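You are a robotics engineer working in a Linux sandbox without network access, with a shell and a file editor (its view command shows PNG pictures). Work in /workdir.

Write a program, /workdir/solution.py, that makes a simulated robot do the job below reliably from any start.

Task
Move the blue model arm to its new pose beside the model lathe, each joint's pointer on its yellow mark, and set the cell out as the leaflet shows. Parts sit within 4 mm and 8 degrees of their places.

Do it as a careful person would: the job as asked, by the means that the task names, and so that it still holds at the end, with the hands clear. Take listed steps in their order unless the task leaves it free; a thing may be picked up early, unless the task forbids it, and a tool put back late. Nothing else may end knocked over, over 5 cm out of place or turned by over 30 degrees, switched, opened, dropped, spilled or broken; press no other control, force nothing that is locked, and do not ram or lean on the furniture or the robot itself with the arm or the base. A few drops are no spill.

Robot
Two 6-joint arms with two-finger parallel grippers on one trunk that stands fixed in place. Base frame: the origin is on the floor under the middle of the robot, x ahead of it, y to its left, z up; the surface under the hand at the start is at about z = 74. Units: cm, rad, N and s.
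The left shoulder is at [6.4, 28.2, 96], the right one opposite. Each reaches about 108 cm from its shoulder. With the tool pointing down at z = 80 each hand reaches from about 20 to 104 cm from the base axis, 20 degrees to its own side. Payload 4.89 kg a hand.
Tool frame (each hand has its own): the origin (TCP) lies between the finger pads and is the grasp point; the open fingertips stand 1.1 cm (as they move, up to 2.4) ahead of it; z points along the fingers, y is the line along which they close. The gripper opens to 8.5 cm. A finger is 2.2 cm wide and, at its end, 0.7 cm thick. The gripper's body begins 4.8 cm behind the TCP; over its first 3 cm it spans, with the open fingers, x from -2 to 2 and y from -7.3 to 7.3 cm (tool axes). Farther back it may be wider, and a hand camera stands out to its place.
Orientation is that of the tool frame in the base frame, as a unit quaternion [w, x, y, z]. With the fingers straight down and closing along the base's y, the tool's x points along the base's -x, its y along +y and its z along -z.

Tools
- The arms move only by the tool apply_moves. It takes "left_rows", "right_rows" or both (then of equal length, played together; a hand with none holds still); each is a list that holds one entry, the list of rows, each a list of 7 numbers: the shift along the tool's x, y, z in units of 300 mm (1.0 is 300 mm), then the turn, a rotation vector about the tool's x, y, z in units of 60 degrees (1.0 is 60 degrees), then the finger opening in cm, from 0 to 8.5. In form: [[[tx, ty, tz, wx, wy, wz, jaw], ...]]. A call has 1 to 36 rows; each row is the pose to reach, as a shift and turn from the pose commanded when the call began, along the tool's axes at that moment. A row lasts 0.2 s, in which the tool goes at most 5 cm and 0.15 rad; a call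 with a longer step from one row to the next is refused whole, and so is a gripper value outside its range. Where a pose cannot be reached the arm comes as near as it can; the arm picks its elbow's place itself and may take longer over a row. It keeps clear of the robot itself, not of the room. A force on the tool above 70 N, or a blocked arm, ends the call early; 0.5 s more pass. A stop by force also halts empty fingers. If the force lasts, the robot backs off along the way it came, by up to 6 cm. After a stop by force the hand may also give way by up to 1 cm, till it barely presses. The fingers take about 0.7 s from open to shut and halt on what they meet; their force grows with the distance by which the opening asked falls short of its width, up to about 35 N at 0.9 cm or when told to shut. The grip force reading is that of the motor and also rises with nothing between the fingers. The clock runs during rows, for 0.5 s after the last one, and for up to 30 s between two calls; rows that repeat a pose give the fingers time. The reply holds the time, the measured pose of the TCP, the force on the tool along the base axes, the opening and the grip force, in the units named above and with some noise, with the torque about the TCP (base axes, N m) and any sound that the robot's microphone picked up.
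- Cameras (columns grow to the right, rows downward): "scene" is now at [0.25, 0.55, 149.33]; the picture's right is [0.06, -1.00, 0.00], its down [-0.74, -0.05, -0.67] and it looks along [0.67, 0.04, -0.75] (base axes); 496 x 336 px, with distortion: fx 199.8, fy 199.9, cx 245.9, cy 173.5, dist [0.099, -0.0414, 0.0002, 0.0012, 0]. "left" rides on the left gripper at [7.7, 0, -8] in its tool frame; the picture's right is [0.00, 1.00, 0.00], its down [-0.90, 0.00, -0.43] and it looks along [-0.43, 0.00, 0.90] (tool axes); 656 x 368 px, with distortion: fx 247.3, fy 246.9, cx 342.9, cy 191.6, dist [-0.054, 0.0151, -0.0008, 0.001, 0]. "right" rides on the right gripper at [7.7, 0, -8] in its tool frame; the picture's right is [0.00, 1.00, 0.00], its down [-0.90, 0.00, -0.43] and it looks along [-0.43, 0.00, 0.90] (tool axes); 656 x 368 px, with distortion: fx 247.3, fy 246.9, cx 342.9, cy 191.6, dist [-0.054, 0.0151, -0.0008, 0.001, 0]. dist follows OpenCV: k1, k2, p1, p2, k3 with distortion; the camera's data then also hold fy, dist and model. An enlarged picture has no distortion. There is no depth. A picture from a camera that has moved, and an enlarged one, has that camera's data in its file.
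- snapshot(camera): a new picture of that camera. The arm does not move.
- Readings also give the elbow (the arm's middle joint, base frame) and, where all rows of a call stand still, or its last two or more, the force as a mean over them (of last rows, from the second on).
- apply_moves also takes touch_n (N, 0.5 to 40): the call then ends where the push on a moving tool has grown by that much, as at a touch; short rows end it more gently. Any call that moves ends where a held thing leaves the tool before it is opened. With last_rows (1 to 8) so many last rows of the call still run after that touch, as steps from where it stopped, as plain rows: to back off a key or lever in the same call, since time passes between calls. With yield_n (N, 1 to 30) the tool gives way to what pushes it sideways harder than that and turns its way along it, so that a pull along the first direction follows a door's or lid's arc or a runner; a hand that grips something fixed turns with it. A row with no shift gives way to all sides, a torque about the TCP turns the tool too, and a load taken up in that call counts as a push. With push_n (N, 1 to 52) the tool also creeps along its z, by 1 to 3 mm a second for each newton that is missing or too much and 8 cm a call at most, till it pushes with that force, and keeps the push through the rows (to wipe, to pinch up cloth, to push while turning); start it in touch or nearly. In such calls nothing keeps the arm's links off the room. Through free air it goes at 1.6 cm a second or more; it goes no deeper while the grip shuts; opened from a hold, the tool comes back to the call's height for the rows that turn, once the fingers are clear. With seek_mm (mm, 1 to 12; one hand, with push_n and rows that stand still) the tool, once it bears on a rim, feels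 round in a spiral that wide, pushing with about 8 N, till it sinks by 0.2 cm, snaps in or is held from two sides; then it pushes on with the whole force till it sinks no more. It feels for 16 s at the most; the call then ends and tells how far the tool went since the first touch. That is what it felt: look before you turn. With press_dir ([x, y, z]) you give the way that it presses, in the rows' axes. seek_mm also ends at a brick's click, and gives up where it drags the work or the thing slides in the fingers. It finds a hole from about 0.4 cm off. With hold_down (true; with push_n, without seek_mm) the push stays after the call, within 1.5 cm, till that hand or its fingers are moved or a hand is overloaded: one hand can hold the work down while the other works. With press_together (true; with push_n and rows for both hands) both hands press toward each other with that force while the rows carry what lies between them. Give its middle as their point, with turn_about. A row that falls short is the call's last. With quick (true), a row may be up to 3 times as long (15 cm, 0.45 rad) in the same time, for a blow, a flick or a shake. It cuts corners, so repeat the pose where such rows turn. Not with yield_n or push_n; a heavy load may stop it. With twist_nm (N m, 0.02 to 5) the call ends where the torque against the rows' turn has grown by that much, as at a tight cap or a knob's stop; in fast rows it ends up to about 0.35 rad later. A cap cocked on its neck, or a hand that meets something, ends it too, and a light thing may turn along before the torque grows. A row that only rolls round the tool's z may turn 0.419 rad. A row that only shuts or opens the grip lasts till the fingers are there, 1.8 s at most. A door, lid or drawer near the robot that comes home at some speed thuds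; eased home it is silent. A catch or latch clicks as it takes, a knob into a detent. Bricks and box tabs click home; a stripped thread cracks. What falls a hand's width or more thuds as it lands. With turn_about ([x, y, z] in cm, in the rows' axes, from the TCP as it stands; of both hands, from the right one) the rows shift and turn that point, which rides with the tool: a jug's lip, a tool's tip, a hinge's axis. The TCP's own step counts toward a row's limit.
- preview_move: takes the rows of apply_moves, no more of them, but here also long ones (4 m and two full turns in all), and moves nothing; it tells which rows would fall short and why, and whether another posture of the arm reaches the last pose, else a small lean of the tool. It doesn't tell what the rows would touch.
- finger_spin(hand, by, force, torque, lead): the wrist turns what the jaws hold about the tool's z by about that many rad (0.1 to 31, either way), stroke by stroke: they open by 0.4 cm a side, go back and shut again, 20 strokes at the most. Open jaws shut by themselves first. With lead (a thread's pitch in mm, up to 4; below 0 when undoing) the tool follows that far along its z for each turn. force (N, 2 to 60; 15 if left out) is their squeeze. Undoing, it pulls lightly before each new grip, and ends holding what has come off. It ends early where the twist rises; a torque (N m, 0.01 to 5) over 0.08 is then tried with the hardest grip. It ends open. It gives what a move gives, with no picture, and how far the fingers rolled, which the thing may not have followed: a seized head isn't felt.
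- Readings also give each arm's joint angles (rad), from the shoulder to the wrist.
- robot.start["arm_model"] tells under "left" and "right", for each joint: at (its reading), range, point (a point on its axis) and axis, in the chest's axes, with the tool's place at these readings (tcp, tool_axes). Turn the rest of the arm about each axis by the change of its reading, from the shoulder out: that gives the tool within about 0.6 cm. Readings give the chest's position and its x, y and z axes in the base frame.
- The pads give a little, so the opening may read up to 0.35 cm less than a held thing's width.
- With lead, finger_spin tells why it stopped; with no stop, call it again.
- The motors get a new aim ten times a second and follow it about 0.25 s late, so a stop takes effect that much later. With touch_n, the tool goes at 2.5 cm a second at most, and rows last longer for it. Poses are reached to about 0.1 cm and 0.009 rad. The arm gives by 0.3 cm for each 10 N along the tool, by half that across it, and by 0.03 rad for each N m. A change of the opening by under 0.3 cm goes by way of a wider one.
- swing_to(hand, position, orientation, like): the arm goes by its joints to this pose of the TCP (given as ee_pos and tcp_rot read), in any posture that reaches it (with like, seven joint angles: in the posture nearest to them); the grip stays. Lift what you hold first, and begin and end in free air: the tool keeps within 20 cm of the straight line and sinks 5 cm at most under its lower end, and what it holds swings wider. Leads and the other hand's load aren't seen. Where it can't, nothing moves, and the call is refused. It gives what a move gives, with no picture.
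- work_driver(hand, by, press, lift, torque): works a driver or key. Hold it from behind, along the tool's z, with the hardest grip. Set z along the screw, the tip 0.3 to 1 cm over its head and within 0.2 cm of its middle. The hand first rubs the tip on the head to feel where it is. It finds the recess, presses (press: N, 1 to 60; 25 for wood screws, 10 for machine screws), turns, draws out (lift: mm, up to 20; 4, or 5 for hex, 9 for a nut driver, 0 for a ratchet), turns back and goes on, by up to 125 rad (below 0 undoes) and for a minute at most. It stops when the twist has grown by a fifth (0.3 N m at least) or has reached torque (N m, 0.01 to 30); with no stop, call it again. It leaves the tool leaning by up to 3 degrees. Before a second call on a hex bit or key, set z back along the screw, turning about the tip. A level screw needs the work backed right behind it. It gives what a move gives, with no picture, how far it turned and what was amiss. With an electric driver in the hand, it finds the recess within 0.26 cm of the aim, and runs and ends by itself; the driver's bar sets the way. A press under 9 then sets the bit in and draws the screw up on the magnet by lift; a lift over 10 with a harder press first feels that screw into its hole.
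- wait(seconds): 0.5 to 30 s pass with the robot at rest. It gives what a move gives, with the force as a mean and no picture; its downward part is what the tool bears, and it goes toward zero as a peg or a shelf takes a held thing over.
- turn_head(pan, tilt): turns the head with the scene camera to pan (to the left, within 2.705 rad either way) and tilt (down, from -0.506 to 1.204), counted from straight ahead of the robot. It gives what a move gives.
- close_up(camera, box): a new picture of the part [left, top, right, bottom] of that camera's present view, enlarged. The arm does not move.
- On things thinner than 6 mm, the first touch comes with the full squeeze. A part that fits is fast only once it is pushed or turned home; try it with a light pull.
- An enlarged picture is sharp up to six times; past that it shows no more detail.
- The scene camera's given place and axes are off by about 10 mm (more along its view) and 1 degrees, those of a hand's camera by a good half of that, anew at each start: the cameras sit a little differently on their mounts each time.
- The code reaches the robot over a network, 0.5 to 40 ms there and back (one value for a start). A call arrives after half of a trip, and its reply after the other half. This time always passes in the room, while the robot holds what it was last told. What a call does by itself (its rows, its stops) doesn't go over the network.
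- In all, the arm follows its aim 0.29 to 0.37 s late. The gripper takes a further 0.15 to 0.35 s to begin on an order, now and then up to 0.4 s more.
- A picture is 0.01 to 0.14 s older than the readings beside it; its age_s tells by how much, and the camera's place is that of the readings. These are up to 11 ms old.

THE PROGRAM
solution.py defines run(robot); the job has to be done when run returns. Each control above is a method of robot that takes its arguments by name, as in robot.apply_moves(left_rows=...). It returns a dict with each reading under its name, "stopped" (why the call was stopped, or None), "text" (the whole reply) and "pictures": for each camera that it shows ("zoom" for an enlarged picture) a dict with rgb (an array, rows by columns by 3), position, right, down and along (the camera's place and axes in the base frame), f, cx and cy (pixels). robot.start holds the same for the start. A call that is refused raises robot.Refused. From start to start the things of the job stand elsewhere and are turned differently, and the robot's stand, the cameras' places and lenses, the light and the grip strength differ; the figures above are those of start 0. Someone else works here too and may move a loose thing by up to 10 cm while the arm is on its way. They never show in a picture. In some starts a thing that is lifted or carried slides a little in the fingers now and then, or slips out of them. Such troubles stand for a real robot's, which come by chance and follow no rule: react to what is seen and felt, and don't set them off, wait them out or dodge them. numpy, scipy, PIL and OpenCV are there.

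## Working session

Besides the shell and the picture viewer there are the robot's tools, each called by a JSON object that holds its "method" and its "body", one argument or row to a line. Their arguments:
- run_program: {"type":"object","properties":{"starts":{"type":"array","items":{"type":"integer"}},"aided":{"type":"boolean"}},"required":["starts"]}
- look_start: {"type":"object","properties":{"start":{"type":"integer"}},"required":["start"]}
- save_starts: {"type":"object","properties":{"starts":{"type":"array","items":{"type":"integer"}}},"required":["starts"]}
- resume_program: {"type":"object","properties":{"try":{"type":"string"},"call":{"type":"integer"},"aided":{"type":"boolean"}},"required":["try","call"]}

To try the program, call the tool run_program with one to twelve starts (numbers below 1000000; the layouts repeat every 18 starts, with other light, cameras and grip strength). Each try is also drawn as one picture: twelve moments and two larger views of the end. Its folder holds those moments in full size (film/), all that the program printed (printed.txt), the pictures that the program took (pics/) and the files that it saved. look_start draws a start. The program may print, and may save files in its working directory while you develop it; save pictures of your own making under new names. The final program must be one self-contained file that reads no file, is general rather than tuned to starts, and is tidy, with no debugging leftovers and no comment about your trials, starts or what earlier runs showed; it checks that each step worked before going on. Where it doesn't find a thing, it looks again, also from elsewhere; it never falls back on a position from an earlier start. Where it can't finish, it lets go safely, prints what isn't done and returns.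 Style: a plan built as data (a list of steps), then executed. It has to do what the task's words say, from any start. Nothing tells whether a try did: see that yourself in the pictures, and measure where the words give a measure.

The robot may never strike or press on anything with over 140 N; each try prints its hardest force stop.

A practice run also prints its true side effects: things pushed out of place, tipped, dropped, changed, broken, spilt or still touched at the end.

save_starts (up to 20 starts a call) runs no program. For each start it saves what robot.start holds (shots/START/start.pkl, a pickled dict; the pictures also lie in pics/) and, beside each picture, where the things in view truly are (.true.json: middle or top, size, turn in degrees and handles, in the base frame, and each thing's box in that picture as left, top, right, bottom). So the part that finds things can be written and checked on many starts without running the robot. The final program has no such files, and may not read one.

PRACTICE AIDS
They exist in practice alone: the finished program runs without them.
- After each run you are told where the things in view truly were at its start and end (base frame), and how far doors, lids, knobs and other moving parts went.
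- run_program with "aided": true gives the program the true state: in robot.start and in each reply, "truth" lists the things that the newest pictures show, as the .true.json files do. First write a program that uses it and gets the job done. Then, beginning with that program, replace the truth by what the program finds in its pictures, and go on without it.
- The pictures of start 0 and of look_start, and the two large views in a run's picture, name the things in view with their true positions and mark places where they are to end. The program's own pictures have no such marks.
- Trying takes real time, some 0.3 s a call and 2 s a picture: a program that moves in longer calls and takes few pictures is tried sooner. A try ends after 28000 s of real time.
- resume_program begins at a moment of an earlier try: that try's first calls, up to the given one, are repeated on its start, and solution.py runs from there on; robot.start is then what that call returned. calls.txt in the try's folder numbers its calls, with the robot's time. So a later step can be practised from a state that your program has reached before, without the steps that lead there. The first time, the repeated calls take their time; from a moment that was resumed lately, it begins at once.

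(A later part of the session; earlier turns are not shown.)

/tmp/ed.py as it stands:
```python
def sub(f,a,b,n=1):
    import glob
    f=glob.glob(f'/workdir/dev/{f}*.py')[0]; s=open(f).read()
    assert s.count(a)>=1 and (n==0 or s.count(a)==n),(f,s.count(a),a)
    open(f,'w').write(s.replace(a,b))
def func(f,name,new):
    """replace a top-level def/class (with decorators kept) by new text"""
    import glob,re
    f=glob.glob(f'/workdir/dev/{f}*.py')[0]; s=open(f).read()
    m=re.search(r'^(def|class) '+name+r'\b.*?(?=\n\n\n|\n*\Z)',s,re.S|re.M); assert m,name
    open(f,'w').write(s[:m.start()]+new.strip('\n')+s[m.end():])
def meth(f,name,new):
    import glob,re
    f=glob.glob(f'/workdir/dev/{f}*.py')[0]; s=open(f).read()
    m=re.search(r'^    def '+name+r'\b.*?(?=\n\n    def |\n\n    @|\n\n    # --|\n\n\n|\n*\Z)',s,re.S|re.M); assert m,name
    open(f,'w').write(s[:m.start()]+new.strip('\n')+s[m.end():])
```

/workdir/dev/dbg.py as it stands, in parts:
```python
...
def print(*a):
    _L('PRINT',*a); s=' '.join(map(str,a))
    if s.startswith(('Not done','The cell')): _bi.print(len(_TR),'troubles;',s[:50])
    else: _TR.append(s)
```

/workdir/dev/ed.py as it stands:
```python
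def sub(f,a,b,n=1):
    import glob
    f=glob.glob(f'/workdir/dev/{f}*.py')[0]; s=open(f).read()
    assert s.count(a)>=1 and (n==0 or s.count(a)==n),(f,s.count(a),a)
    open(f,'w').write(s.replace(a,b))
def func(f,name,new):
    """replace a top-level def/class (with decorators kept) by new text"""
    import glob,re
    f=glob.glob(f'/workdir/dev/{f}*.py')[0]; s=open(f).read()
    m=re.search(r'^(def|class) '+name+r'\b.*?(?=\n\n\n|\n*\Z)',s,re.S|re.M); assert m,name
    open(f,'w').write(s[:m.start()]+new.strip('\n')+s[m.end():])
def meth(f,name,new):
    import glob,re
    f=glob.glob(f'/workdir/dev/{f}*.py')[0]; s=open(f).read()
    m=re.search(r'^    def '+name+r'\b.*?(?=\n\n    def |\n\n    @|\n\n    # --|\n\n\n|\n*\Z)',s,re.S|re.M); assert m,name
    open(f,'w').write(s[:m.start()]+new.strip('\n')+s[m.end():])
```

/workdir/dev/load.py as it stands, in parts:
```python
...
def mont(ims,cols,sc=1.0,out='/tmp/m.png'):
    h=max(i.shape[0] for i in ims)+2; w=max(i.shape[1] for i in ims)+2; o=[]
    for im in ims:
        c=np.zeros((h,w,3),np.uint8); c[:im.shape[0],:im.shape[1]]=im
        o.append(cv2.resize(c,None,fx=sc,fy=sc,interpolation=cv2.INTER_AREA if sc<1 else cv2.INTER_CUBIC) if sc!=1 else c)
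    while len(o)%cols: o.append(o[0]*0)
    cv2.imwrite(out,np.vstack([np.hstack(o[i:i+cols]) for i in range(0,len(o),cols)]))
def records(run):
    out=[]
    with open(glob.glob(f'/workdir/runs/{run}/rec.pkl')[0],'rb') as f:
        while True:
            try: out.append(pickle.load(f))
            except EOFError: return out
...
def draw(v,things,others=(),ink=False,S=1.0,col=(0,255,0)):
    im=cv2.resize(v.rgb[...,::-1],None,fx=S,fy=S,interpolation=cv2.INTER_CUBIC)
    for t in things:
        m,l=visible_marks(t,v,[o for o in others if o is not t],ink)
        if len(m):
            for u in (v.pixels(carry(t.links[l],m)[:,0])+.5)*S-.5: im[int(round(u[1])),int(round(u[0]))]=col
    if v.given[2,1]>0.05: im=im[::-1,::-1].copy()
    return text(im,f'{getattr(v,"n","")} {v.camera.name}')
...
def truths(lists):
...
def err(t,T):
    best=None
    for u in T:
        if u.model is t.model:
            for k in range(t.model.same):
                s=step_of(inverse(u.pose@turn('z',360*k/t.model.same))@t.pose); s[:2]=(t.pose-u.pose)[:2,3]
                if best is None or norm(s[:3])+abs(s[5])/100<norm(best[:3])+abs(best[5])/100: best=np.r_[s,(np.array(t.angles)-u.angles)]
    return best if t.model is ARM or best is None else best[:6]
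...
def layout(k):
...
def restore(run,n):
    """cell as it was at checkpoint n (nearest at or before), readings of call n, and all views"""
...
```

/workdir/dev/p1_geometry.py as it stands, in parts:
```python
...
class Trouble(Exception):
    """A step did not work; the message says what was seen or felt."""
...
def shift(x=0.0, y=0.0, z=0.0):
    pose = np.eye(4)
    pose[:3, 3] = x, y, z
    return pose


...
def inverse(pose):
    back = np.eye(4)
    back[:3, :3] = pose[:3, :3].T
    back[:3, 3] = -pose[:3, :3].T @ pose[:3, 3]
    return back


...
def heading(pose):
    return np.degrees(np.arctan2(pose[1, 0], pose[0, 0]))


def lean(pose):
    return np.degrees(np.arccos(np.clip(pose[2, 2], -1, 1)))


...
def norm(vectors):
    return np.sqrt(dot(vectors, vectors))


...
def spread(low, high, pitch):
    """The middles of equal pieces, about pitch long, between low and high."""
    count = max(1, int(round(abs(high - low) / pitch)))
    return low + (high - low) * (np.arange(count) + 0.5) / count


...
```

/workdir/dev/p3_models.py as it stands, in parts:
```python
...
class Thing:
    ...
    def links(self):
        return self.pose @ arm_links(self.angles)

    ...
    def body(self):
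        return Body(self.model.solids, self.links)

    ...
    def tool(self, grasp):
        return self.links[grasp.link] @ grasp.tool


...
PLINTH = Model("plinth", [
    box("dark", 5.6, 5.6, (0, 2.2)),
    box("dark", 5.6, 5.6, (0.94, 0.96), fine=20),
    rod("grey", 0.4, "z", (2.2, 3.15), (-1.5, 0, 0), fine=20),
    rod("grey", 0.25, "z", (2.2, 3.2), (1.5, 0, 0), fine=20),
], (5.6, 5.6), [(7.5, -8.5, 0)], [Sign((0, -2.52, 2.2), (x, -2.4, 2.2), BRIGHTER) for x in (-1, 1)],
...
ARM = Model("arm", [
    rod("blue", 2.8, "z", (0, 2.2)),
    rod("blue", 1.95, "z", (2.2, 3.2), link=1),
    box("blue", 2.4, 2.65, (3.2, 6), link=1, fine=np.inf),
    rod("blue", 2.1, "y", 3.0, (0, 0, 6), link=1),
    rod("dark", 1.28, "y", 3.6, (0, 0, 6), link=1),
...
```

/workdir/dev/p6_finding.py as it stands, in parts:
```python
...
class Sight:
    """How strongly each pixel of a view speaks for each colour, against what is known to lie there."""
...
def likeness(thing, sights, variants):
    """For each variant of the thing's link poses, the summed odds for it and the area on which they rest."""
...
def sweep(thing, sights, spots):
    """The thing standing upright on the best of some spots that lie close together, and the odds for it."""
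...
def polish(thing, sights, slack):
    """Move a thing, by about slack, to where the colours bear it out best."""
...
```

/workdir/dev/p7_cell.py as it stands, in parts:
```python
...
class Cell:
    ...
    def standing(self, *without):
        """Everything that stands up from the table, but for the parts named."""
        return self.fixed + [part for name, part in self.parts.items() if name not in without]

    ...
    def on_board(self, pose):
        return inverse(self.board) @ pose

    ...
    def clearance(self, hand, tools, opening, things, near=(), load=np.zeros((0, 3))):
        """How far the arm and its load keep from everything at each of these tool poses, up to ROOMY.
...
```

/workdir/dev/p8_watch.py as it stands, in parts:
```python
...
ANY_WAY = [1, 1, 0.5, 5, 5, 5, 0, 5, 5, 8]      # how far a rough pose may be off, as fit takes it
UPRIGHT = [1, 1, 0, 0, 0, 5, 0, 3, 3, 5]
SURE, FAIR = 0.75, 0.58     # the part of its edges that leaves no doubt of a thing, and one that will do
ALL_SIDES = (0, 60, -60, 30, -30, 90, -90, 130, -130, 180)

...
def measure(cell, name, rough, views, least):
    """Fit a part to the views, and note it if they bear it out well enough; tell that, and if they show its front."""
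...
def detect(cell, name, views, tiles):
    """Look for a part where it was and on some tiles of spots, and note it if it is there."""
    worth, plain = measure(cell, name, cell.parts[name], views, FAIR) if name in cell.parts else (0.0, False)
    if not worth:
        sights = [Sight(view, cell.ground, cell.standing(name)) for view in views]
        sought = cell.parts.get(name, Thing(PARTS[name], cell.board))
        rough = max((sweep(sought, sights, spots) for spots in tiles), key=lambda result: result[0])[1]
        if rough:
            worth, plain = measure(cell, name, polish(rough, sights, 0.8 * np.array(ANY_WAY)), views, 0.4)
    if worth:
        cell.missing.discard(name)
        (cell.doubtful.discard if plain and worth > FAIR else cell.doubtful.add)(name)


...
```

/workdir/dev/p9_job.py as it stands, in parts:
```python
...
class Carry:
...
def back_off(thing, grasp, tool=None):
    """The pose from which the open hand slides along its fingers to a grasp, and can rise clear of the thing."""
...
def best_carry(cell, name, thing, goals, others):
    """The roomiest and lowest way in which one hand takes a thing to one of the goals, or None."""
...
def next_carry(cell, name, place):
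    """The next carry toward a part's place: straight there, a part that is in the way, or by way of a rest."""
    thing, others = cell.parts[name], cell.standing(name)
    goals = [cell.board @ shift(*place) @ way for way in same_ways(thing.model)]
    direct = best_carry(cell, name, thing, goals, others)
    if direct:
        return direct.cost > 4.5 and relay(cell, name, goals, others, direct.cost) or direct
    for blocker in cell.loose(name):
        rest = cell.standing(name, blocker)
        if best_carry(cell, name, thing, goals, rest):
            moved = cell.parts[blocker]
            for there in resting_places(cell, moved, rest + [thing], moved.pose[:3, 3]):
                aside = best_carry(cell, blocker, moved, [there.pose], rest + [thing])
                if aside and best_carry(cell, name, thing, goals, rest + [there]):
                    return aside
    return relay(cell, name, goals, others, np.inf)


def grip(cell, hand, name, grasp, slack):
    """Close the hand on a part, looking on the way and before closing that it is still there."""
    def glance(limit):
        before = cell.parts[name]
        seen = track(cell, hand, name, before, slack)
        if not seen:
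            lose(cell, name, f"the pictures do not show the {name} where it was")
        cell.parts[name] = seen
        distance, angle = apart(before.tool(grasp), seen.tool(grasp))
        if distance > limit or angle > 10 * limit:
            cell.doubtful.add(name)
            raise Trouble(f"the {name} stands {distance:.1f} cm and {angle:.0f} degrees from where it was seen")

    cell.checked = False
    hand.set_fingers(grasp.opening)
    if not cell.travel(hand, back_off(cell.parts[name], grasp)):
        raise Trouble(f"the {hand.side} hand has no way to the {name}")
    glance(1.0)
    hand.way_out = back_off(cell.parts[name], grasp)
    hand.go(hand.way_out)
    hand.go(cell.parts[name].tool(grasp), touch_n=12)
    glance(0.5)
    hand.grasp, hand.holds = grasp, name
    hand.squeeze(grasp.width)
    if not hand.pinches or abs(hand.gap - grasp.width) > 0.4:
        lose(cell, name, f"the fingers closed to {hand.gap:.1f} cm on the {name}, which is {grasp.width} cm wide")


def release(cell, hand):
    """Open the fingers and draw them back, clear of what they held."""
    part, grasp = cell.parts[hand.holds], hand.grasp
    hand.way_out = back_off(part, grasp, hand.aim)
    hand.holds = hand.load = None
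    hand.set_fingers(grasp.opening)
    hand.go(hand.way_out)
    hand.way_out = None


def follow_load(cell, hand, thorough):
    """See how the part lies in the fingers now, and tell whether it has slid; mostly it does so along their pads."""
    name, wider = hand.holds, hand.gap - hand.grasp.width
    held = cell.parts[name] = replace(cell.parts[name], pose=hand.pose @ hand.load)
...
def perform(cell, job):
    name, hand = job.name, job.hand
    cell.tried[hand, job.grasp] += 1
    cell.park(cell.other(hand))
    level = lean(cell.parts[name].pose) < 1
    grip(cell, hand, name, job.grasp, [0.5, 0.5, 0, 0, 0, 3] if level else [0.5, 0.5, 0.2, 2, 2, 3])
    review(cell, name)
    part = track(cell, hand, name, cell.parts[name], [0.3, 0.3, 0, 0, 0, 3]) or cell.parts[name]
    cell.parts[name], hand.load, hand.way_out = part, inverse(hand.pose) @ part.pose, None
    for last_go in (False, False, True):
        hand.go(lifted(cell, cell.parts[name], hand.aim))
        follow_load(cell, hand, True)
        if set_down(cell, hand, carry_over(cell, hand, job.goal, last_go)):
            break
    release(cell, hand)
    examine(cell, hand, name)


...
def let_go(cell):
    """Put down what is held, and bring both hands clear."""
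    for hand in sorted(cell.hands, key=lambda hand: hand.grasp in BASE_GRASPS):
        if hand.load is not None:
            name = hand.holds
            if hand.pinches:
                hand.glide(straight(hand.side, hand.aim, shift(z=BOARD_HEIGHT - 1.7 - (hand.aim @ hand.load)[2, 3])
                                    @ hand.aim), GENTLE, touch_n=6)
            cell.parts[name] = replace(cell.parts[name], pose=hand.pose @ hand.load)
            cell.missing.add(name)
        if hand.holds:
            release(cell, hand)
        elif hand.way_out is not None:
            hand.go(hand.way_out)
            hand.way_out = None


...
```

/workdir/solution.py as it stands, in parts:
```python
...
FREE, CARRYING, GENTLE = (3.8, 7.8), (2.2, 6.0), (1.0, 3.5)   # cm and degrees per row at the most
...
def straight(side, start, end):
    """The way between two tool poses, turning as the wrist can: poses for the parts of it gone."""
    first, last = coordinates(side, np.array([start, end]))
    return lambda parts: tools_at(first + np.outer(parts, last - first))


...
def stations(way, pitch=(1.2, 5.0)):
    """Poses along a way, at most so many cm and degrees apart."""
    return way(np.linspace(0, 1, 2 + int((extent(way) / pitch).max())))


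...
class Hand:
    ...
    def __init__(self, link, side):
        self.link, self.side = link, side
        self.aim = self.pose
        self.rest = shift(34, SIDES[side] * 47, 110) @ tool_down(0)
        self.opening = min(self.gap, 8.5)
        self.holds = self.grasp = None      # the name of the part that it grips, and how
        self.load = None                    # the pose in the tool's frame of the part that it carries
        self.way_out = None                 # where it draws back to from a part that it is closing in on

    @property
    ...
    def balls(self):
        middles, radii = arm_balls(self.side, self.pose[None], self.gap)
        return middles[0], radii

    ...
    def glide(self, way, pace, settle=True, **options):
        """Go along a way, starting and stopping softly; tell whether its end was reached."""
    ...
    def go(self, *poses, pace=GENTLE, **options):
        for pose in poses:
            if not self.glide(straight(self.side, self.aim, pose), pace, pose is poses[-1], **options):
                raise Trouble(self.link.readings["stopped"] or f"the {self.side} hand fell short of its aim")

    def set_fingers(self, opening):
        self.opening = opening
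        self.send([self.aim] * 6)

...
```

```bash
cd /workdir; grep -v ' bo ' runs/023_start80/log.txt | awk '$1>=115 && $1<=200' | cut -c1-200 | head -90; ls runs/023_start80 runs/023_start80/film
```

```text
 115 t 278.3 c  101    send left 14 {} False miss [-5.34  2.16 -2.23] 6.9 F [-7.6  3.8  1.4] gap 7.22 stopped in row 7 (left hand): the force on the tool passed its limit at 95 N (the readings are fro
 115 t 278.3 c  101    TROUBLE in let_go stopped in row 7 (left hand): the force on the tool passed its limit at 95 N (the readings are from after the stop); the commanded pose is now the measured one
 115 t 278.3 c  101  PRINT let go: stopped in row 7 (left hand): the force on the tool passed its limit at 95 N (the readings are from after the stop); the commanded pose is now the measured one
 115 t 278.3 c  101  === STEP find the parts
 115 t 278.3 c  101  > find_missing
 123 t 296.4 c  105    < credit False sup 0.26 n 647 fill [ 40.11 190.28]
 123 t 296.4 c  105    < credit False sup 0.26 n 643 fill [ 37.5  194.97]
 123 t 296.4 c  105    < credit False sup 0.26 n 663 fill [-108.07  212.75]
 123 t 296.4 c  105    < credit False sup 0.29 n 663 fill [-92.75 209.27]
 123 t 296.4 c  106    < credit False sup 0.30 n 647 fill [  3.58 216.43]
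 123 t 296.4 c  107    < credit False sup 0.32 n 504 fill [109.68 148.02]
 123 t 296.4 c  110    < credit False sup 0.28 n 636 fill [150.52 176.41]
 123 t 296.4 c  111    < credit False sup 0.29 n 629 fill [139.78 173.98]
 123 t 296.4 c  111    < credit False sup 0.33 n 651 fill [248.33 197.72]
 123 t 296.4 c  111    < credit False sup 0.38 n 662 fill [246.62 197.82]
 123 t 296.4 c  112    < credit False sup 0.38 n 623 fill [292.81 177.89]
 123 t 296.4 c  112    < credit False sup 0.38 n 482 fill [263.06 157.86]
 156 t 389.3 c  120    < credit False sup 0.24 n 2244 fill [260.53 659.05]
 156 t 389.3 c  121    < credit False sup 0.26 n 2281 fill [234.97 659.11]
 156 t 389.3 c  122    < credit False sup 0.22 n 1872 fill [-47.49 540.04]
 156 t 389.3 c  123    < credit False sup 0.22 n 1866 fill [-24.44 527.68]
 156 t 389.3 c  125    < credit False sup 0.25 n 1833 fill [ 97.84 491.66]
 156 t 389.3 c  128    < credit False sup 0.27 n 1781 fill [284.64 431.73]
 156 t 389.3 c  137    < credit False sup 0.33 n 2340 fill [541.13 724.27]
 156 t 389.3 c  138    < credit False sup 0.34 n 2328 fill [554.74 728.77]
 156 t 389.3 c  138    < credit False sup 0.33 n 2374 fill [871.76 756.79]
 156 t 389.3 c  139    < credit False sup 0.34 n 2385 fill [837.96 756.73]
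 156 t 389.3 c  141    < credit False sup 0.36 n 2515 fill [923.58 778.38]
 156 t 389.3 c  143    < credit False sup 0.39 n 1965 fill [857.64 588.9 ]
 156 t 389.3 c  143    TROUBLE in find_missing no picture shows the arm
 156 t 389.3 c  143  PRINT find the parts: no picture shows the arm
 156 t 389.3 c  143  > let_go
 160 t 439.6 c  143  === STEP find the parts
 160 t 439.6 c  143  > find_missing
 167 t 456.2 c  146    < credit False sup 0.25 n 650 fill [ 32.87 193.29]
 167 t 456.2 c  147    < credit False sup 0.27 n 652 fill [ 42.29 193.94]
 167 t 456.2 c  147    < credit False sup 0.26 n 661 fill [-112.06  213.64]
 167 t 456.2 c  147    < credit False sup 0.27 n 665 fill [-107.13  212.77]
 167 t 456.2 c  148    < credit False sup 0.26 n 675 fill [  6.65 197.22]
 167 t 456.2 c  148    < credit False sup 0.30 n 455 fill [ 95.24 132.19]
 167 t 456.2 c  152    < credit False sup 0.33 n 641 fill [148.04 178.78]
 167 t 456.2 c  152    < credit False sup 0.32 n 635 fill [158.1 179.3]
 167 t 456.2 c  152    < credit False sup 0.31 n 653 fill [241.98 197.93]
 167 t 456.2 c  153    < credit False sup 0.32 n 664 fill [250.8 204.1]
 167 t 456.2 c  153    < credit False sup 0.39 n 677 fill [302.76 207.71]
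 167 t 456.2 c  154    < credit False sup 0.40 n 586 fill [277.09 166.31]
 200 t 547.6 c  160    < credit False sup 0.25 n 2285 fill [170.45 691.8 ]
 200 t 547.6 c  161    < credit False sup 0.24 n 2288 fill [170.85 692.79]
 200 t 547.6 c  162    < credit False sup 0.24 n 2133 fill [-179.83  626.48]
 200 t 547.6 c  163    < credit False sup 0.26 n 2111 fill [-168.94  623.81]
 200 t 547.6 c  165    < credit False sup 0.26 n 1883 fill [ 58.96 478.58]
 200 t 547.6 c  166    < credit False sup 0.27 n 1748 fill [166.97 443.9 ]
 200 t 547.6 c  173    < credit False sup 0.27 n 2242 fill [558.58 693.48]
 200 t 547.6 c  174    < credit False sup 0.34 n 2236 fill [606.31 686.96]
 200 t 547.6 c  174    < credit False sup 0.34 n 2203 fill [933.09 712.14]
 200 t 547.6 c  175    < credit False sup 0.39 n 2274 fill [949.83 706.05]
 200 t 547.6 c  177    < credit False sup 0.39 n 2213 fill [961.78 660.31]
 200 t 547.6 c  179    < credit False sup 0.35 n 1973 fill [816.85 567.55]
 200 t 547.6 c  179    TROUBLE in find_missing no picture shows the arm
 200 t 547.6 c  179  PRINT find the parts: no picture shows the arm
 200 t 547.6 c  179  > let_go
 200 t 547.6 c  179  === STEP find the parts
 200 t 547.6 c  179  > find_missing
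runs/023_start80:
calls.txt
ck.pkl
film
film.png
log.txt
pics
printed.txt
rec.pkl
solution.py

runs/023_start80/film:
00_0s.png
01_45s.png
02_87s.png
03_142s.png
04_217s.png
05_313s.png
06_475s.png
07_681s.png
08_944s.png
09_1112s.png
10_1299s.png
11_1504s.png
```

```bash
cd /workdir; cat > /tmp/v1.py <<'E'
exec(open('/workdir/dev/load.py').read())
c,views=restore('023_start80',115)
print([ (n,v.camera.name) for n,v in views.items() if 105<n<130])
ims=[draw(views[n],[]) for n in views if 107<n<125]
mont(ims,3,0.7)
rec=records('023_start80')
for i in range(108,124):
    T=truths([rec[i][2].get('truth')])
    for t in T:
        if t.model is ARM: print(i,rec[i][0],c.on_board(t.pose)[:3,3],heading(c.on_board(t.pose)),lean(t.pose),t.angles)
E
python3 /tmp/v1.py
```

```text
[(106, 'left'), (108, 'left'), (110, 'left'), (119, 'left'), (121, 'left'), (123, 'left'), (125, 'left'), (127, 'left'), (129, 'left')]
108 close_up [-7.325 -9.769 12.   ] 177.98666627136387 0.0 [  1.6 -30.1  60.   15.1]
109 apply_moves [ -6.725 -10.07    9.3  ] 147.98666627136387 0.0 [  1.5 -30.1  60.   15.1]
110 close_up [ -6.725 -10.07    9.3  ] 147.98666627136387 0.0 [  1.5 -30.1  60.   15.1]
111 apply_moves [-6.425 -8.47   0.   ] 108.98666627136389 0.0 [ -4.7 -59.7  42.5   9.7]
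112 apply_moves [-6.225 -8.17   0.   ] 113.98666627136389 0.0 [ -3.8 -59.6  42.8   5.8]
113 apply_moves [-6.325 -8.17   0.   ] 114.98666627136387 0.0 [ -3.7 -60.   43.1  -0.5]
114 apply_moves [-6.325 -8.17   0.   ] 114.98666627136387 0.0 [ -3.7 -60.   43.1  -4.5]
115 apply_moves [-6.325 -8.17   0.   ] 114.98666627136387 0.0 [ -3.7 -60.   43.1  -8.9]
116 apply_moves [-6.325 -8.17   0.   ] 114.98666627136387 0.0 [ -3.7 -60.   43.1  -8.9]
117 apply_moves [-6.325 -8.17   0.   ] 114.98666627136387 0.0 [ -3.7 -60.   43.1  -8.9]
118 apply_moves [-6.325 -8.17   0.   ] 114.98666627136387 0.0 [ -3.7 -60.   43.1  -8.9]
119 close_up [-6.325 -8.17   0.   ] 114.98666627136387 0.0 [ -3.7 -60.   43.1  -8.9]
120 apply_moves [-6.325 -8.17   0.   ] 114.98666627136387 0.0 [ -3.7 -60.   43.1  -8.9]
121 close_up [-6.325 -8.17   0.   ] 114.98666627136387 0.0 [ -3.7 -60.   43.1  -8.9]
122 apply_moves [-6.325 -8.17   0.   ] 114.98666627136387 0.0 [ -3.7 -60.   43.1  -8.9]
123 close_up [-6.325 -8.17   0.   ] 114.98666627136387 0.0 [ -3.7 -60.   43.1  -8.9]
```

View /tmp/m.png

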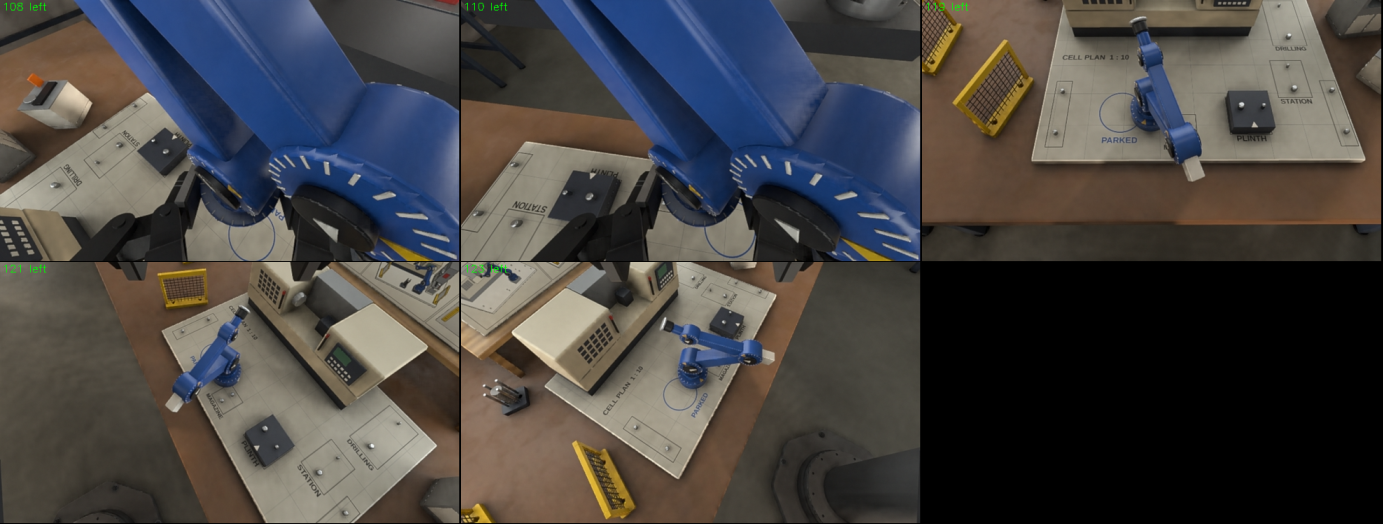

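```bash
cd /workdir; cat > /tmp/v2.py <<'E'
exec(open('/workdir/dev/load.py').read())
c,views=restore('023_start80',115)
rec=records('023_start80')
# what the retreat ran into
h=c.hands[0]
for i in (112,113,114,115):
    for k in range(i+1): c.link.readings.update(rec[k][2])
    m,r=h.balls()
    g=c.fixed[0].body.clearance(m,r,5); print(i,'lathe',g.min(),g.argmin(),len(g),'tool',c.on_board(h.pose)[:3,3],c.on_board(h.pose)[:3,2])
name='arm'
for ns in ([119,121,123],[n for n in views if 160<n<=167][-3:]):
    V=[views[n] for n in ns]; T=truths([v.truth for v in V])
    x,y,_=c.on_board(c.parts[name].pose)[:3,3]
    spots=c.spots(x+spread(-15,15,1.2),y+spread(-15,15,1.2))
    sights=[Sight(v,c.ground,c.standing(name)) for v in V]
    t0=time.time(); o,rough=sweep(c.parts[name],sights,spots); print('sweep',o,err(rough,T),time.time()-t0)
    t=rough
    for sl in ([2,2,.3,2,2,10,0,20,20,20],[1,1,.3,2,2,5,0,10,10,15],0.8*np.array(ANY_WAY)):
        t=polish(t,sights,np.array(sl)); print(likeness(t,sights,t.links[None])[:,0],err(t,T),time.time()-t0)
    keep=c.parts[name]
    print(measure(c,name,t,V,0.4),err(c.parts[name],T),time.time()-t0); c.parts[name]=keep
    for d in itertools.product((-30,0,30),(-30,0,30)):
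        o,r=sweep(replace(keep,angles=keep.angles+np.r_[0,d,0]),sights,spots); print(d,round(o),err(r,T))
E
python3 /tmp/v2.py
```

```text
112 lathe 1.1397361049668366 21 48 tool [-5.825 -9.11   9.22 ] [-0.31  -0.759 -0.573]
113 lathe -0.4221482101626166 24 48 tool [-4.924 -6.73  11.83 ] [-0.317 -0.784 -0.533]
114 lathe -0.4120642446719476 24 48 tool [-4.934 -6.8   12.35 ] [-0.324 -0.804 -0.498]
115 lathe -0.4272569848739427 24 48 tool [-4.894 -6.84  12.73 ] [-0.327 -0.82  -0.471]
sweep 153.48468277171938 [ -0.559  -0.157   0.      0.      0.    -25.      3.7    30.227  17.079  24.366] 0.45821094512939453
[251.572 158.199] [ 0.146 -0.112 -0.234  1.201  0.394 -9.444  3.7    6.789 46.917 13.909] 0.9106578826904297
[273.742 163.889] [ 0.189 -0.041 -0.257  0.459 -1.051 -4.426  3.7    2.165 52.191 25.435] 1.3335347175598145
[283.508 163.094] [ 0.18   0.005 -0.382 -0.35  -2.024 -3.814  3.7    4.423 48.294 31.622] 1.7437081336975098
(np.float64(0.7345679012345679), np.False_) [-0.027 -0.074  0.     0.     0.    -4.038  3.7    0.312  0.079  0.747] 7.242607831954956
(-30, -30) 260 [  0.641  -0.157   0.      0.      0.    -10.      3.7     0.227 -12.921  24.366]
(-30, 0) 261 [  0.641  -0.157   0.      0.      0.    -10.      3.7     0.227  17.079  24.366]
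(-30, 30) 236 [  0.641  -0.157   0.      0.      0.    -10.      3.7     0.227  47.079  24.366]
(0, -30) 149 [ -0.559  -0.157   0.      0.      0.    -10.      3.7    30.227 -12.921  24.366]
(0, 0) 153 [ -0.559  -0.157   0.      0.      0.    -25.      3.7    30.227  17.079  24.366]
(0, 30) 135 [ -0.559  -0.157   0.      0.      0.    -10.      3.7    30.227  47.079  24.366]
(30, -30) 176 [ -0.559  -0.157   0.      0.      0.    170.      3.7    60.227 -12.921  24.366]
(30, 0) 152 [ -0.559  -0.157   0.      0.      0.    170.      3.7    60.227  17.079  24.366]
(30, 30) 140 [ -0.559  -0.157   0.      0.      0.    170.      3.7    60.227  47.079  24.366]
sweep 153.15793411343714 [ -0.559  -0.157   0.      0.      0.    -25.      3.7    30.227  17.079  24.366] 0.41742920875549316
[288.394 168.736] [ 0.034 -0.01  -0.039  1.953 -0.231 -6.985  3.7    0.921 45.568 30.807] 0.8452293872833252
[302.133 170.644] [ 0.164 -0.018 -0.363  1.703  1.015 -5.72   3.7   -0.951 43.96  48.05 ] 1.2488861083984375
[303.573 174.027] [ 0.186 -0.09  -0.312 -1.106  0.589 -3.326  3.7   -1.216 42.93  52.469] 1.636479139328003
(np.float64(0.541970802919708), np.False_) [-0.019 -0.092  0.     0.     0.    -4.014  3.7    0.173 42.252 52.469] 6.986001491546631
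(-30, -30) 257 [  0.641  -0.157   0.      0.      0.    -10.      3.7     0.227 -12.921  24.366]
(-30, 0) 263 [  0.641  -0.157   0.      0.      0.    -10.      3.7     0.227  17.079  24.366]
(-30, 30) 235 [  0.641  -0.157   0.      0.      0.    -10.      3.7     0.227  47.079  24.366]
(0, -30) 149 [ -0.559  -0.157   0.      0.      0.    -10.      3.7    30.227 -12.921  24.366]
(0, 0) 153 [ -0.559  -0.157   0.      0.      0.    -25.      3.7    30.227  17.079  24.366]
(0, 30) 140 [ -0.559  -0.157   0.      0.      0.    -10.      3.7    30.227  47.079  24.366]
(30, -30) 191 [  0.641  -0.157   0.      0.      0.    170.      3.7    60.227 -12.921  24.366]
(30, 0) 157 [  0.641  -0.157   0.      0.      0.    170.      3.7    60.227  17.079  24.366]
(30, 30) 143 [ -0.559  -0.157   0.      0.      0.    170.      3.7    60.227  47.079  24.366]
```

```bash
cd /workdir; cat > /tmp/e1.py <<'E'
exec(open('/workdir/dev/ed.py').read())
sub('p8','''UPRIGHT = [1, 1, 0, 0, 0, 5, 0, 3, 3, 5]
''','''UPRIGHT = [1, 1, 0, 0, 0, 5, 0, 3, 3, 5]
SWEPT = [1, 1, 0, 0, 0, 8, 0, 20]
''')
sub('p8','''        if rough:
            worth, plain = measure(cell, name, polish(rough, sights, 0.8 * np.array(ANY_WAY)), views, 0.4)
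''','''        if rough:
            rough = polish(polish(rough, sights, SWEPT), sights, 0.8 * np.array(ANY_WAY))
            worth, plain = measure(cell, name, rough, views, 0.4)
''')
sub('p9','direct.cost > 4.5 and','direct.cost > 6.5 and')
E
python3 /tmp/e1.py
cat > /tmp/v2.py <<'E'
exec(open('/workdir/dev/load.py').read())
c,views=restore('023_start80',115)
name='arm'
for ns in ([119,121,123],[n for n in views if 160<n<=167][-3:],[n for n in views if 123<n<=156]):
    V=[views[n] for n in ns]; T=truths([v.truth for v in V])
    x,y,_=c.on_board(c.parts[name].pose)[:3,3]
    spots=c.spots(x+spread(-15,15,1.2),y+spread(-15,15,1.2))
    keep=c.parts[name]; c.missing={'arm'}; t0=time.time()
    detect(c,name,V,[spots]); print(c.missing,c.doubtful,err(c.parts[name],T),time.time()-t0); c.parts[name]=keep
E
python3 /tmp/v2.py; cat > /tmp/b3.py <<'E'
exec(open('/workdir/dev/load.py').read())
for k in (8,14):
    cell=layout(k); cell.parts['plinth']=replace(cell.parts['plinth'],pose=cell.board@shift(*PLINTH.places[0]))
    j=best_carry(cell,'arm',cell.parts['arm'],[cell.board@shift(*ARM.places[0])],cell.standing('arm')); print(k,j.cost,ARM.grasps.index(j.grasp))
E
python3 /tmp/b3.py
```

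```text
set() {'arm', 'magazine'} [-0.03  -0.077  0.     0.     0.    -4.108  3.7    0.162 -1.081 16.204] 14.206696510314941
set() {'arm', 'magazine'} [-0.001 -0.066  0.     0.     0.    -4.046  3.7    0.056  0.596 -1.949] 13.606551170349121
set() {'arm', 'magazine'} [-0.051 -0.063  0.     0.     0.    -4.075  3.7    0.275 19.573 29.113] 31.274544954299927
8 9.157920697342185 23Traceback (most recent call last):
  File "/tmp/b3.py", line 4, in <module>
    j=best_carry(cell,'arm',cell.parts['arm'],[cell.board@shift(*ARM.places[0])],cell.standing('arm')); print(k,j.cost,ARM.grasps.index(j.grasp))
                                                                                                                ^^^^^^
AttributeError: 'NoneType' object has no attribute 'cost'
```

```bash
cd /workdir; cat > /tmp/e2.py <<'E'
exec(open('/workdir/dev/ed.py').read())
sub('p4','''        self.holds = self.grasp = None      # the name of the part that it grips, and how
''','''        self.holds = self.grasp = None      # the name of the part that its fingers are round, and how
''')
sub('p4','''        self.way_out = None                 # where it draws back to from a part that it is closing in on
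''','')
sub('p9','''    hand.way_out = back_off(cell.parts[name], grasp)
    hand.go(hand.way_out)
    hand.go(cell.parts[name].tool(grasp), touch_n=12)
    glance(0.5)
    hand.grasp, hand.holds = grasp, name
''','''    hand.go(back_off(cell.parts[name], grasp))
    hand.grasp, hand.holds = grasp, name
    hand.go(cell.parts[name].tool(grasp), touch_n=12)
    glance(0.5)
''')
func('p9','release','''
def release(cell, hand):
    """Open the fingers and draw them back from the part; more steeply if something stands behind them."""
    name, hand.holds, hand.load = hand.holds, None, None
    hand.set_fingers(hand.grasp.opening)
    back = (back_off(cell.parts[name], hand.grasp, hand.aim) - hand.aim)[:3, 3]
    for steeper in (0, 0.4, 0.7, 1):
        way = straight(hand.side, hand.aim, shift(*(1 - steeper) * back + [0, 0, steeper * norm(back)]) @ hand.aim)
        rooms = cell.clearance(hand, stations(way), hand.opening, cell.standing(name, "plinth"))
        if rooms.min() >= min(0, rooms[0]) and hand.glide(way, GENTLE, touch_n=12):
            return
    raise Trouble(f"the {hand.side} hand cannot draw back from the {name}")
''')
sub('p9','''    cell.parts[name], hand.load, hand.way_out = part, inverse(hand.pose) @ part.pose, None
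''','''    cell.parts[name], hand.load = part, inverse(hand.pose) @ part.pose
''')
sub('p9','''        elif hand.way_out is not None:
            hand.go(hand.way_out)
            hand.way_out = None
''','')
E
python3 /tmp/e2.py; grep -n way_out dev/*.py | head; cat dev/dbg.py; cat dev/tail.py; cat build.sh
```

```text
# ================= dev hooks (not part of the final program)
import functools as _ft, pickle as _pk, base64 as _b64, time as _tm
_TN={'model plinth':PLINTH,'model station':STATION,'model drilling machine':DRILL,'model magazine':MAGAZINE,'model fence':FENCE,'blue model arm':ARM}
_DEPTH=[0]; _CELL=[None]; _CK={}
def _f(x): return np.array2string(np.asarray(x,float),precision=2,suppress_small=True,separator=' ',max_line_width=300)
def _L(*a): log(f"{SPY.n:4d} t{_CELL[0].link.readings.get('clock',0):6.1f} c{_tm.process_time():5.0f} "+'  '*_DEPTH[0],*a)
def _err(t):
    L=_CELL[0].link.readings.get('truth')
    if not L: return ''
    J={u['name']:u['now'] for u in L if 'now' in u}; best=None
    for u in L:
        if _TN.get(u['name']) is t.model:
            P=shift(*u['centre'][:2],u['foot_top_z'][0])@turn('z',u['yaw'])
            for k in range(t.model.same):
                e=np.r_[(t.pose-P)[:3,3],wrap(heading(t.pose)-u['yaw']-360*k/t.model.same)]
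                if best is None or norm(e[:3])+abs(e[3])/100<norm(best[0][:3])+abs(best[0][3])/100: best=(e,u['tilt'])
    if best is None: return 'no truth'
    s=f"ERR {_f(best[0])} true tilt {best[1]}"
    if t.model is ARM: s+=' trueJ '+_f([J.get('model '+k,np.nan) for k in ('turret','upper arm','forearm','wrist')])
    return s
def _th(t):
    if t is None: return 'None'
    p=_CELL[0].on_board(t.pose)
    return f"{t.model.name} {_f(p[:3,3])} yaw {heading(p):.1f} lean {lean(p):.1f} "+(_f(t.angles) if t.model is ARM else '')+' '+_err(t)
def _short(a):
    if isinstance(a,Hand): return a.side
    if isinstance(a,Model): return a.name
    if isinstance(a,(str,int,float,tuple)): return str(a)
    if isinstance(a,Carry): return f"[{a.name} {a.hand.side} g{PARTS[a.name].grasps.index(a.grasp)} to {_f(_CELL[0].on_board(a.goal)[:3,3])} {heading(_CELL[0].on_board(a.goal)):.0f} cost {a.cost:.1f}]"
    if isinstance(a,list) and a and isinstance(a[0],int): return str(a)
    return ''
def _hook(name,after=None,quiet=False):
    f=globals()[name]
    @_ft.wraps(f)
    def g(*a,**k):
        if not quiet: _L('>',name,*[s for s in map(_short,a) if s])
        _DEPTH[0]+=1
        try: r=f(*a,**k)
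        except Trouble as t:
            _L('TROUBLE in',name,t) if not getattr(t,'said',0) else None; t.said=1; raise
        finally: _DEPTH[0]-=1
        if after: _L('<',name,after(r,*a,**k))
        return r
    globals()[name]=g
    for s in PLAN:
        if s.act is f: s.act=g
_hook('survey',lambda r,c:''.join('\n      '+n+' '+_th(t) for n,t in c.parts.items())+f'\n      board {_f(c.board[:3,3])} {heading(c.board):.2f} missing {c.missing} doubtful {c.doubtful}')
_hook('credit',lambda r,t,counts,s:f"{r>0} sup {support(counts):.2f} n {counts[...,0].sum():.0f} fill {_f(likeness(t,s,t.links[None])[:,0])}",True)
_hook('examine',lambda r,c,h,n,*a:_th(c.parts[n])+f' seated {c.seated.get(n)} doubtful {n in c.doubtful}')
_hook('track',lambda r,*a:_th(r),True)
_hook('next_carry',lambda r,*a:_short(r),True)
_hook('grip',lambda r,c,h,*a:f'gap {h.gap:.2f}')
_hook('follow_load',lambda r,*a:'SLID' if r else 'same',True)
_hook('read_dial',lambda r,a,j,*b:f'{j} {r}',True)
_hook('joint_path',lambda r,*a:_f(r).replace('\n','') if r else None,True)
_hook('best_lead',lambda r,c,h,G,p:G.index(r) if r else None,True)
_hook('set_down',lambda r,c,h,g:f'off goal {_f(step_of(inverse(g)@c.parts[h.holds].pose))}')
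for _n in 'find_missing review release perform set_out let_go read_marks steady_base turn_joints lead free_base check_all carry_over'.split(): _hook(_n)
_send=Hand.send
def _send2(s,poses,**o):
    r=_send(s,poses,**o); R=s.link.readings
    heard=[l.strip() for l in R['text'].splitlines() if 'heard' in l]
    if o or not r or heard or norm(s.force)>6 or s.holds:
        _L('send',s.side,len(poses),{k:v for k,v in o.items() if k!='press_dir'},r,'miss',_f((s.pose-poses[-1])[:3,3]),f'{apart(s.pose,poses[-1])[1]:.1f}','F',_f(s.force),f'gap {s.gap:.2f}',R['stopped'] or '',*heard)
    return r
Hand.send=_send2
_ALLG=[g for m in (PLINTH,ARM,STATION,DRILL,MAGAZINE,FENCE) for g in m.grasps]+BASE_GRASPS+FOREARM_GRASPS+HAND_GRASPS
def _save(c):
    d={k:(v.copy() if hasattr(v,'copy') else v) for k,v in vars(c).items() if k not in('link','hands','scene','cameras','ground','fixed','pegs','lowest','highest','parts','tried','chance')}
    d['parts']={n:(t.pose,t.angles) for n,t in c.parts.items()}
    d['cams']=[{k:v for k,v in vars(m).items() if k not in('link','hand')} for m in (c.scene,*c.cameras.values())]
    d['hands']=[{**{k:v for k,v in vars(h).items() if k!='link'},'grasp':_ALLG.index(h.grasp) if h.grasp in _ALLG else None} for h in c.hands]
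    _CK[SPY.n]=d; _pk.dump(_CK,open('ck.pkl','wb'))
_init=Cell.__init__
def _init2(c,robot):
    _CELL[0]=c
    if 'RESUME' not in globals(): return _init(c,robot)
    d=_pk.loads(_b64.b64decode(RESUME))
    robot.start=dict(robot.start); robot.start['pictures']={n:dict(f=1,cx=1,cy=1,rgb=np.zeros((2,2,3)),position=[0,0,0],right=[1,0,0],down=[0,1,0],along=[0,0,1]) for n in('scene','left','right')}
    _init(c,robot)
    for m,v in zip((c.scene,*c.cameras.values()),d.pop('cams')): vars(m).update(v)
    for h,v in zip(c.hands,d.pop('hands')): vars(h).update(v); h.grasp=None if v['grasp'] is None else _ALLG[v['grasp']]
    c.parts={n:Thing(PARTS[n],*v) for n,v in d.pop('parts').items()}
    vars(c).update(d); c.set_board(c.board)
Cell.__init__=_init2
class _Stop(BaseException): pass
_att0=attempt
def attempt(c,aim,act):
    def a(c):
        try: act(c)
        except Trouble: raise
        except Exception:
            log(_tb.format_exc()); __import__('sys').stdout.write('EXCEPTION '+_tb.format_exc().splitlines()[-1][:100]+'\n'); raise
    return _att0(c,aim,a)
for _s in PLAN:
    def _act(c,f=_s.act,s=_s):
        if c.calibrated: _save(c)
        if globals().get('STOP_AT') and STOP_AT in s.aim: raise _Stop
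        _L('=== STEP',s.aim); f(c)
    _s.act=_act
_run0=run
def run(robot):
    try: _run0(robot)
    except _Stop: pass
import builtins as _bi
_TR=[]
def print(*a):
    _L('PRINT',*a); s=' '.join(map(str,a))
    if s.startswith(('Not done','The cell')): _bi.print(len(_TR),'troubles;',s[:50])
    else: _TR.append(s)

# ================= dev harness (not part of the final program)
import pickle as _pickle, time as _time, traceback as _tb
_LOG = open("log.txt", "w"); _REC = open("rec.pkl", "wb"); _T0 = _time.time()
def log(*a): _LOG.write(' '.join(map(str, a)) + '\n'); _LOG.flush()
class _Spy:
    def __init__(s, robot):
        s._r = robot; s.start = robot.start; s.Refused = robot.Refused; s.n = 0; s.truth = {}
        _pickle.dump(("start", {}, dict(robot.start)), _REC)
    def __getattr__(s, name):
        f = getattr(s._r, name)
        def call(**kw):
            r = f(**kw); s.n += 1; _pickle.dump((name, kw, dict(r)), _REC); _REC.flush()
            return r
        return call
_run = run
def run(robot):
    np.set_printoptions(suppress=True, linewidth=220, precision=2)
    spy = _Spy(robot); globals()["SPY"] = spy
    try: _run(spy)
    except Exception:
        log(_tb.format_exc()); __import__('sys').stdout.write('EXCEPTION ' + _tb.format_exc().splitlines()[-1][:100] + '\n')
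    finally: log("real", round(_time.time() - _T0), "cpu", round(_time.process_time()))
#!/bin/bash
# ./build.sh [extra dev files]  -> solution.py
cd /workdir; cat dev/p[0-9]_*.py "$@" > solution.py; python3 -m py_compile solution.py && wc -l solution.py
```

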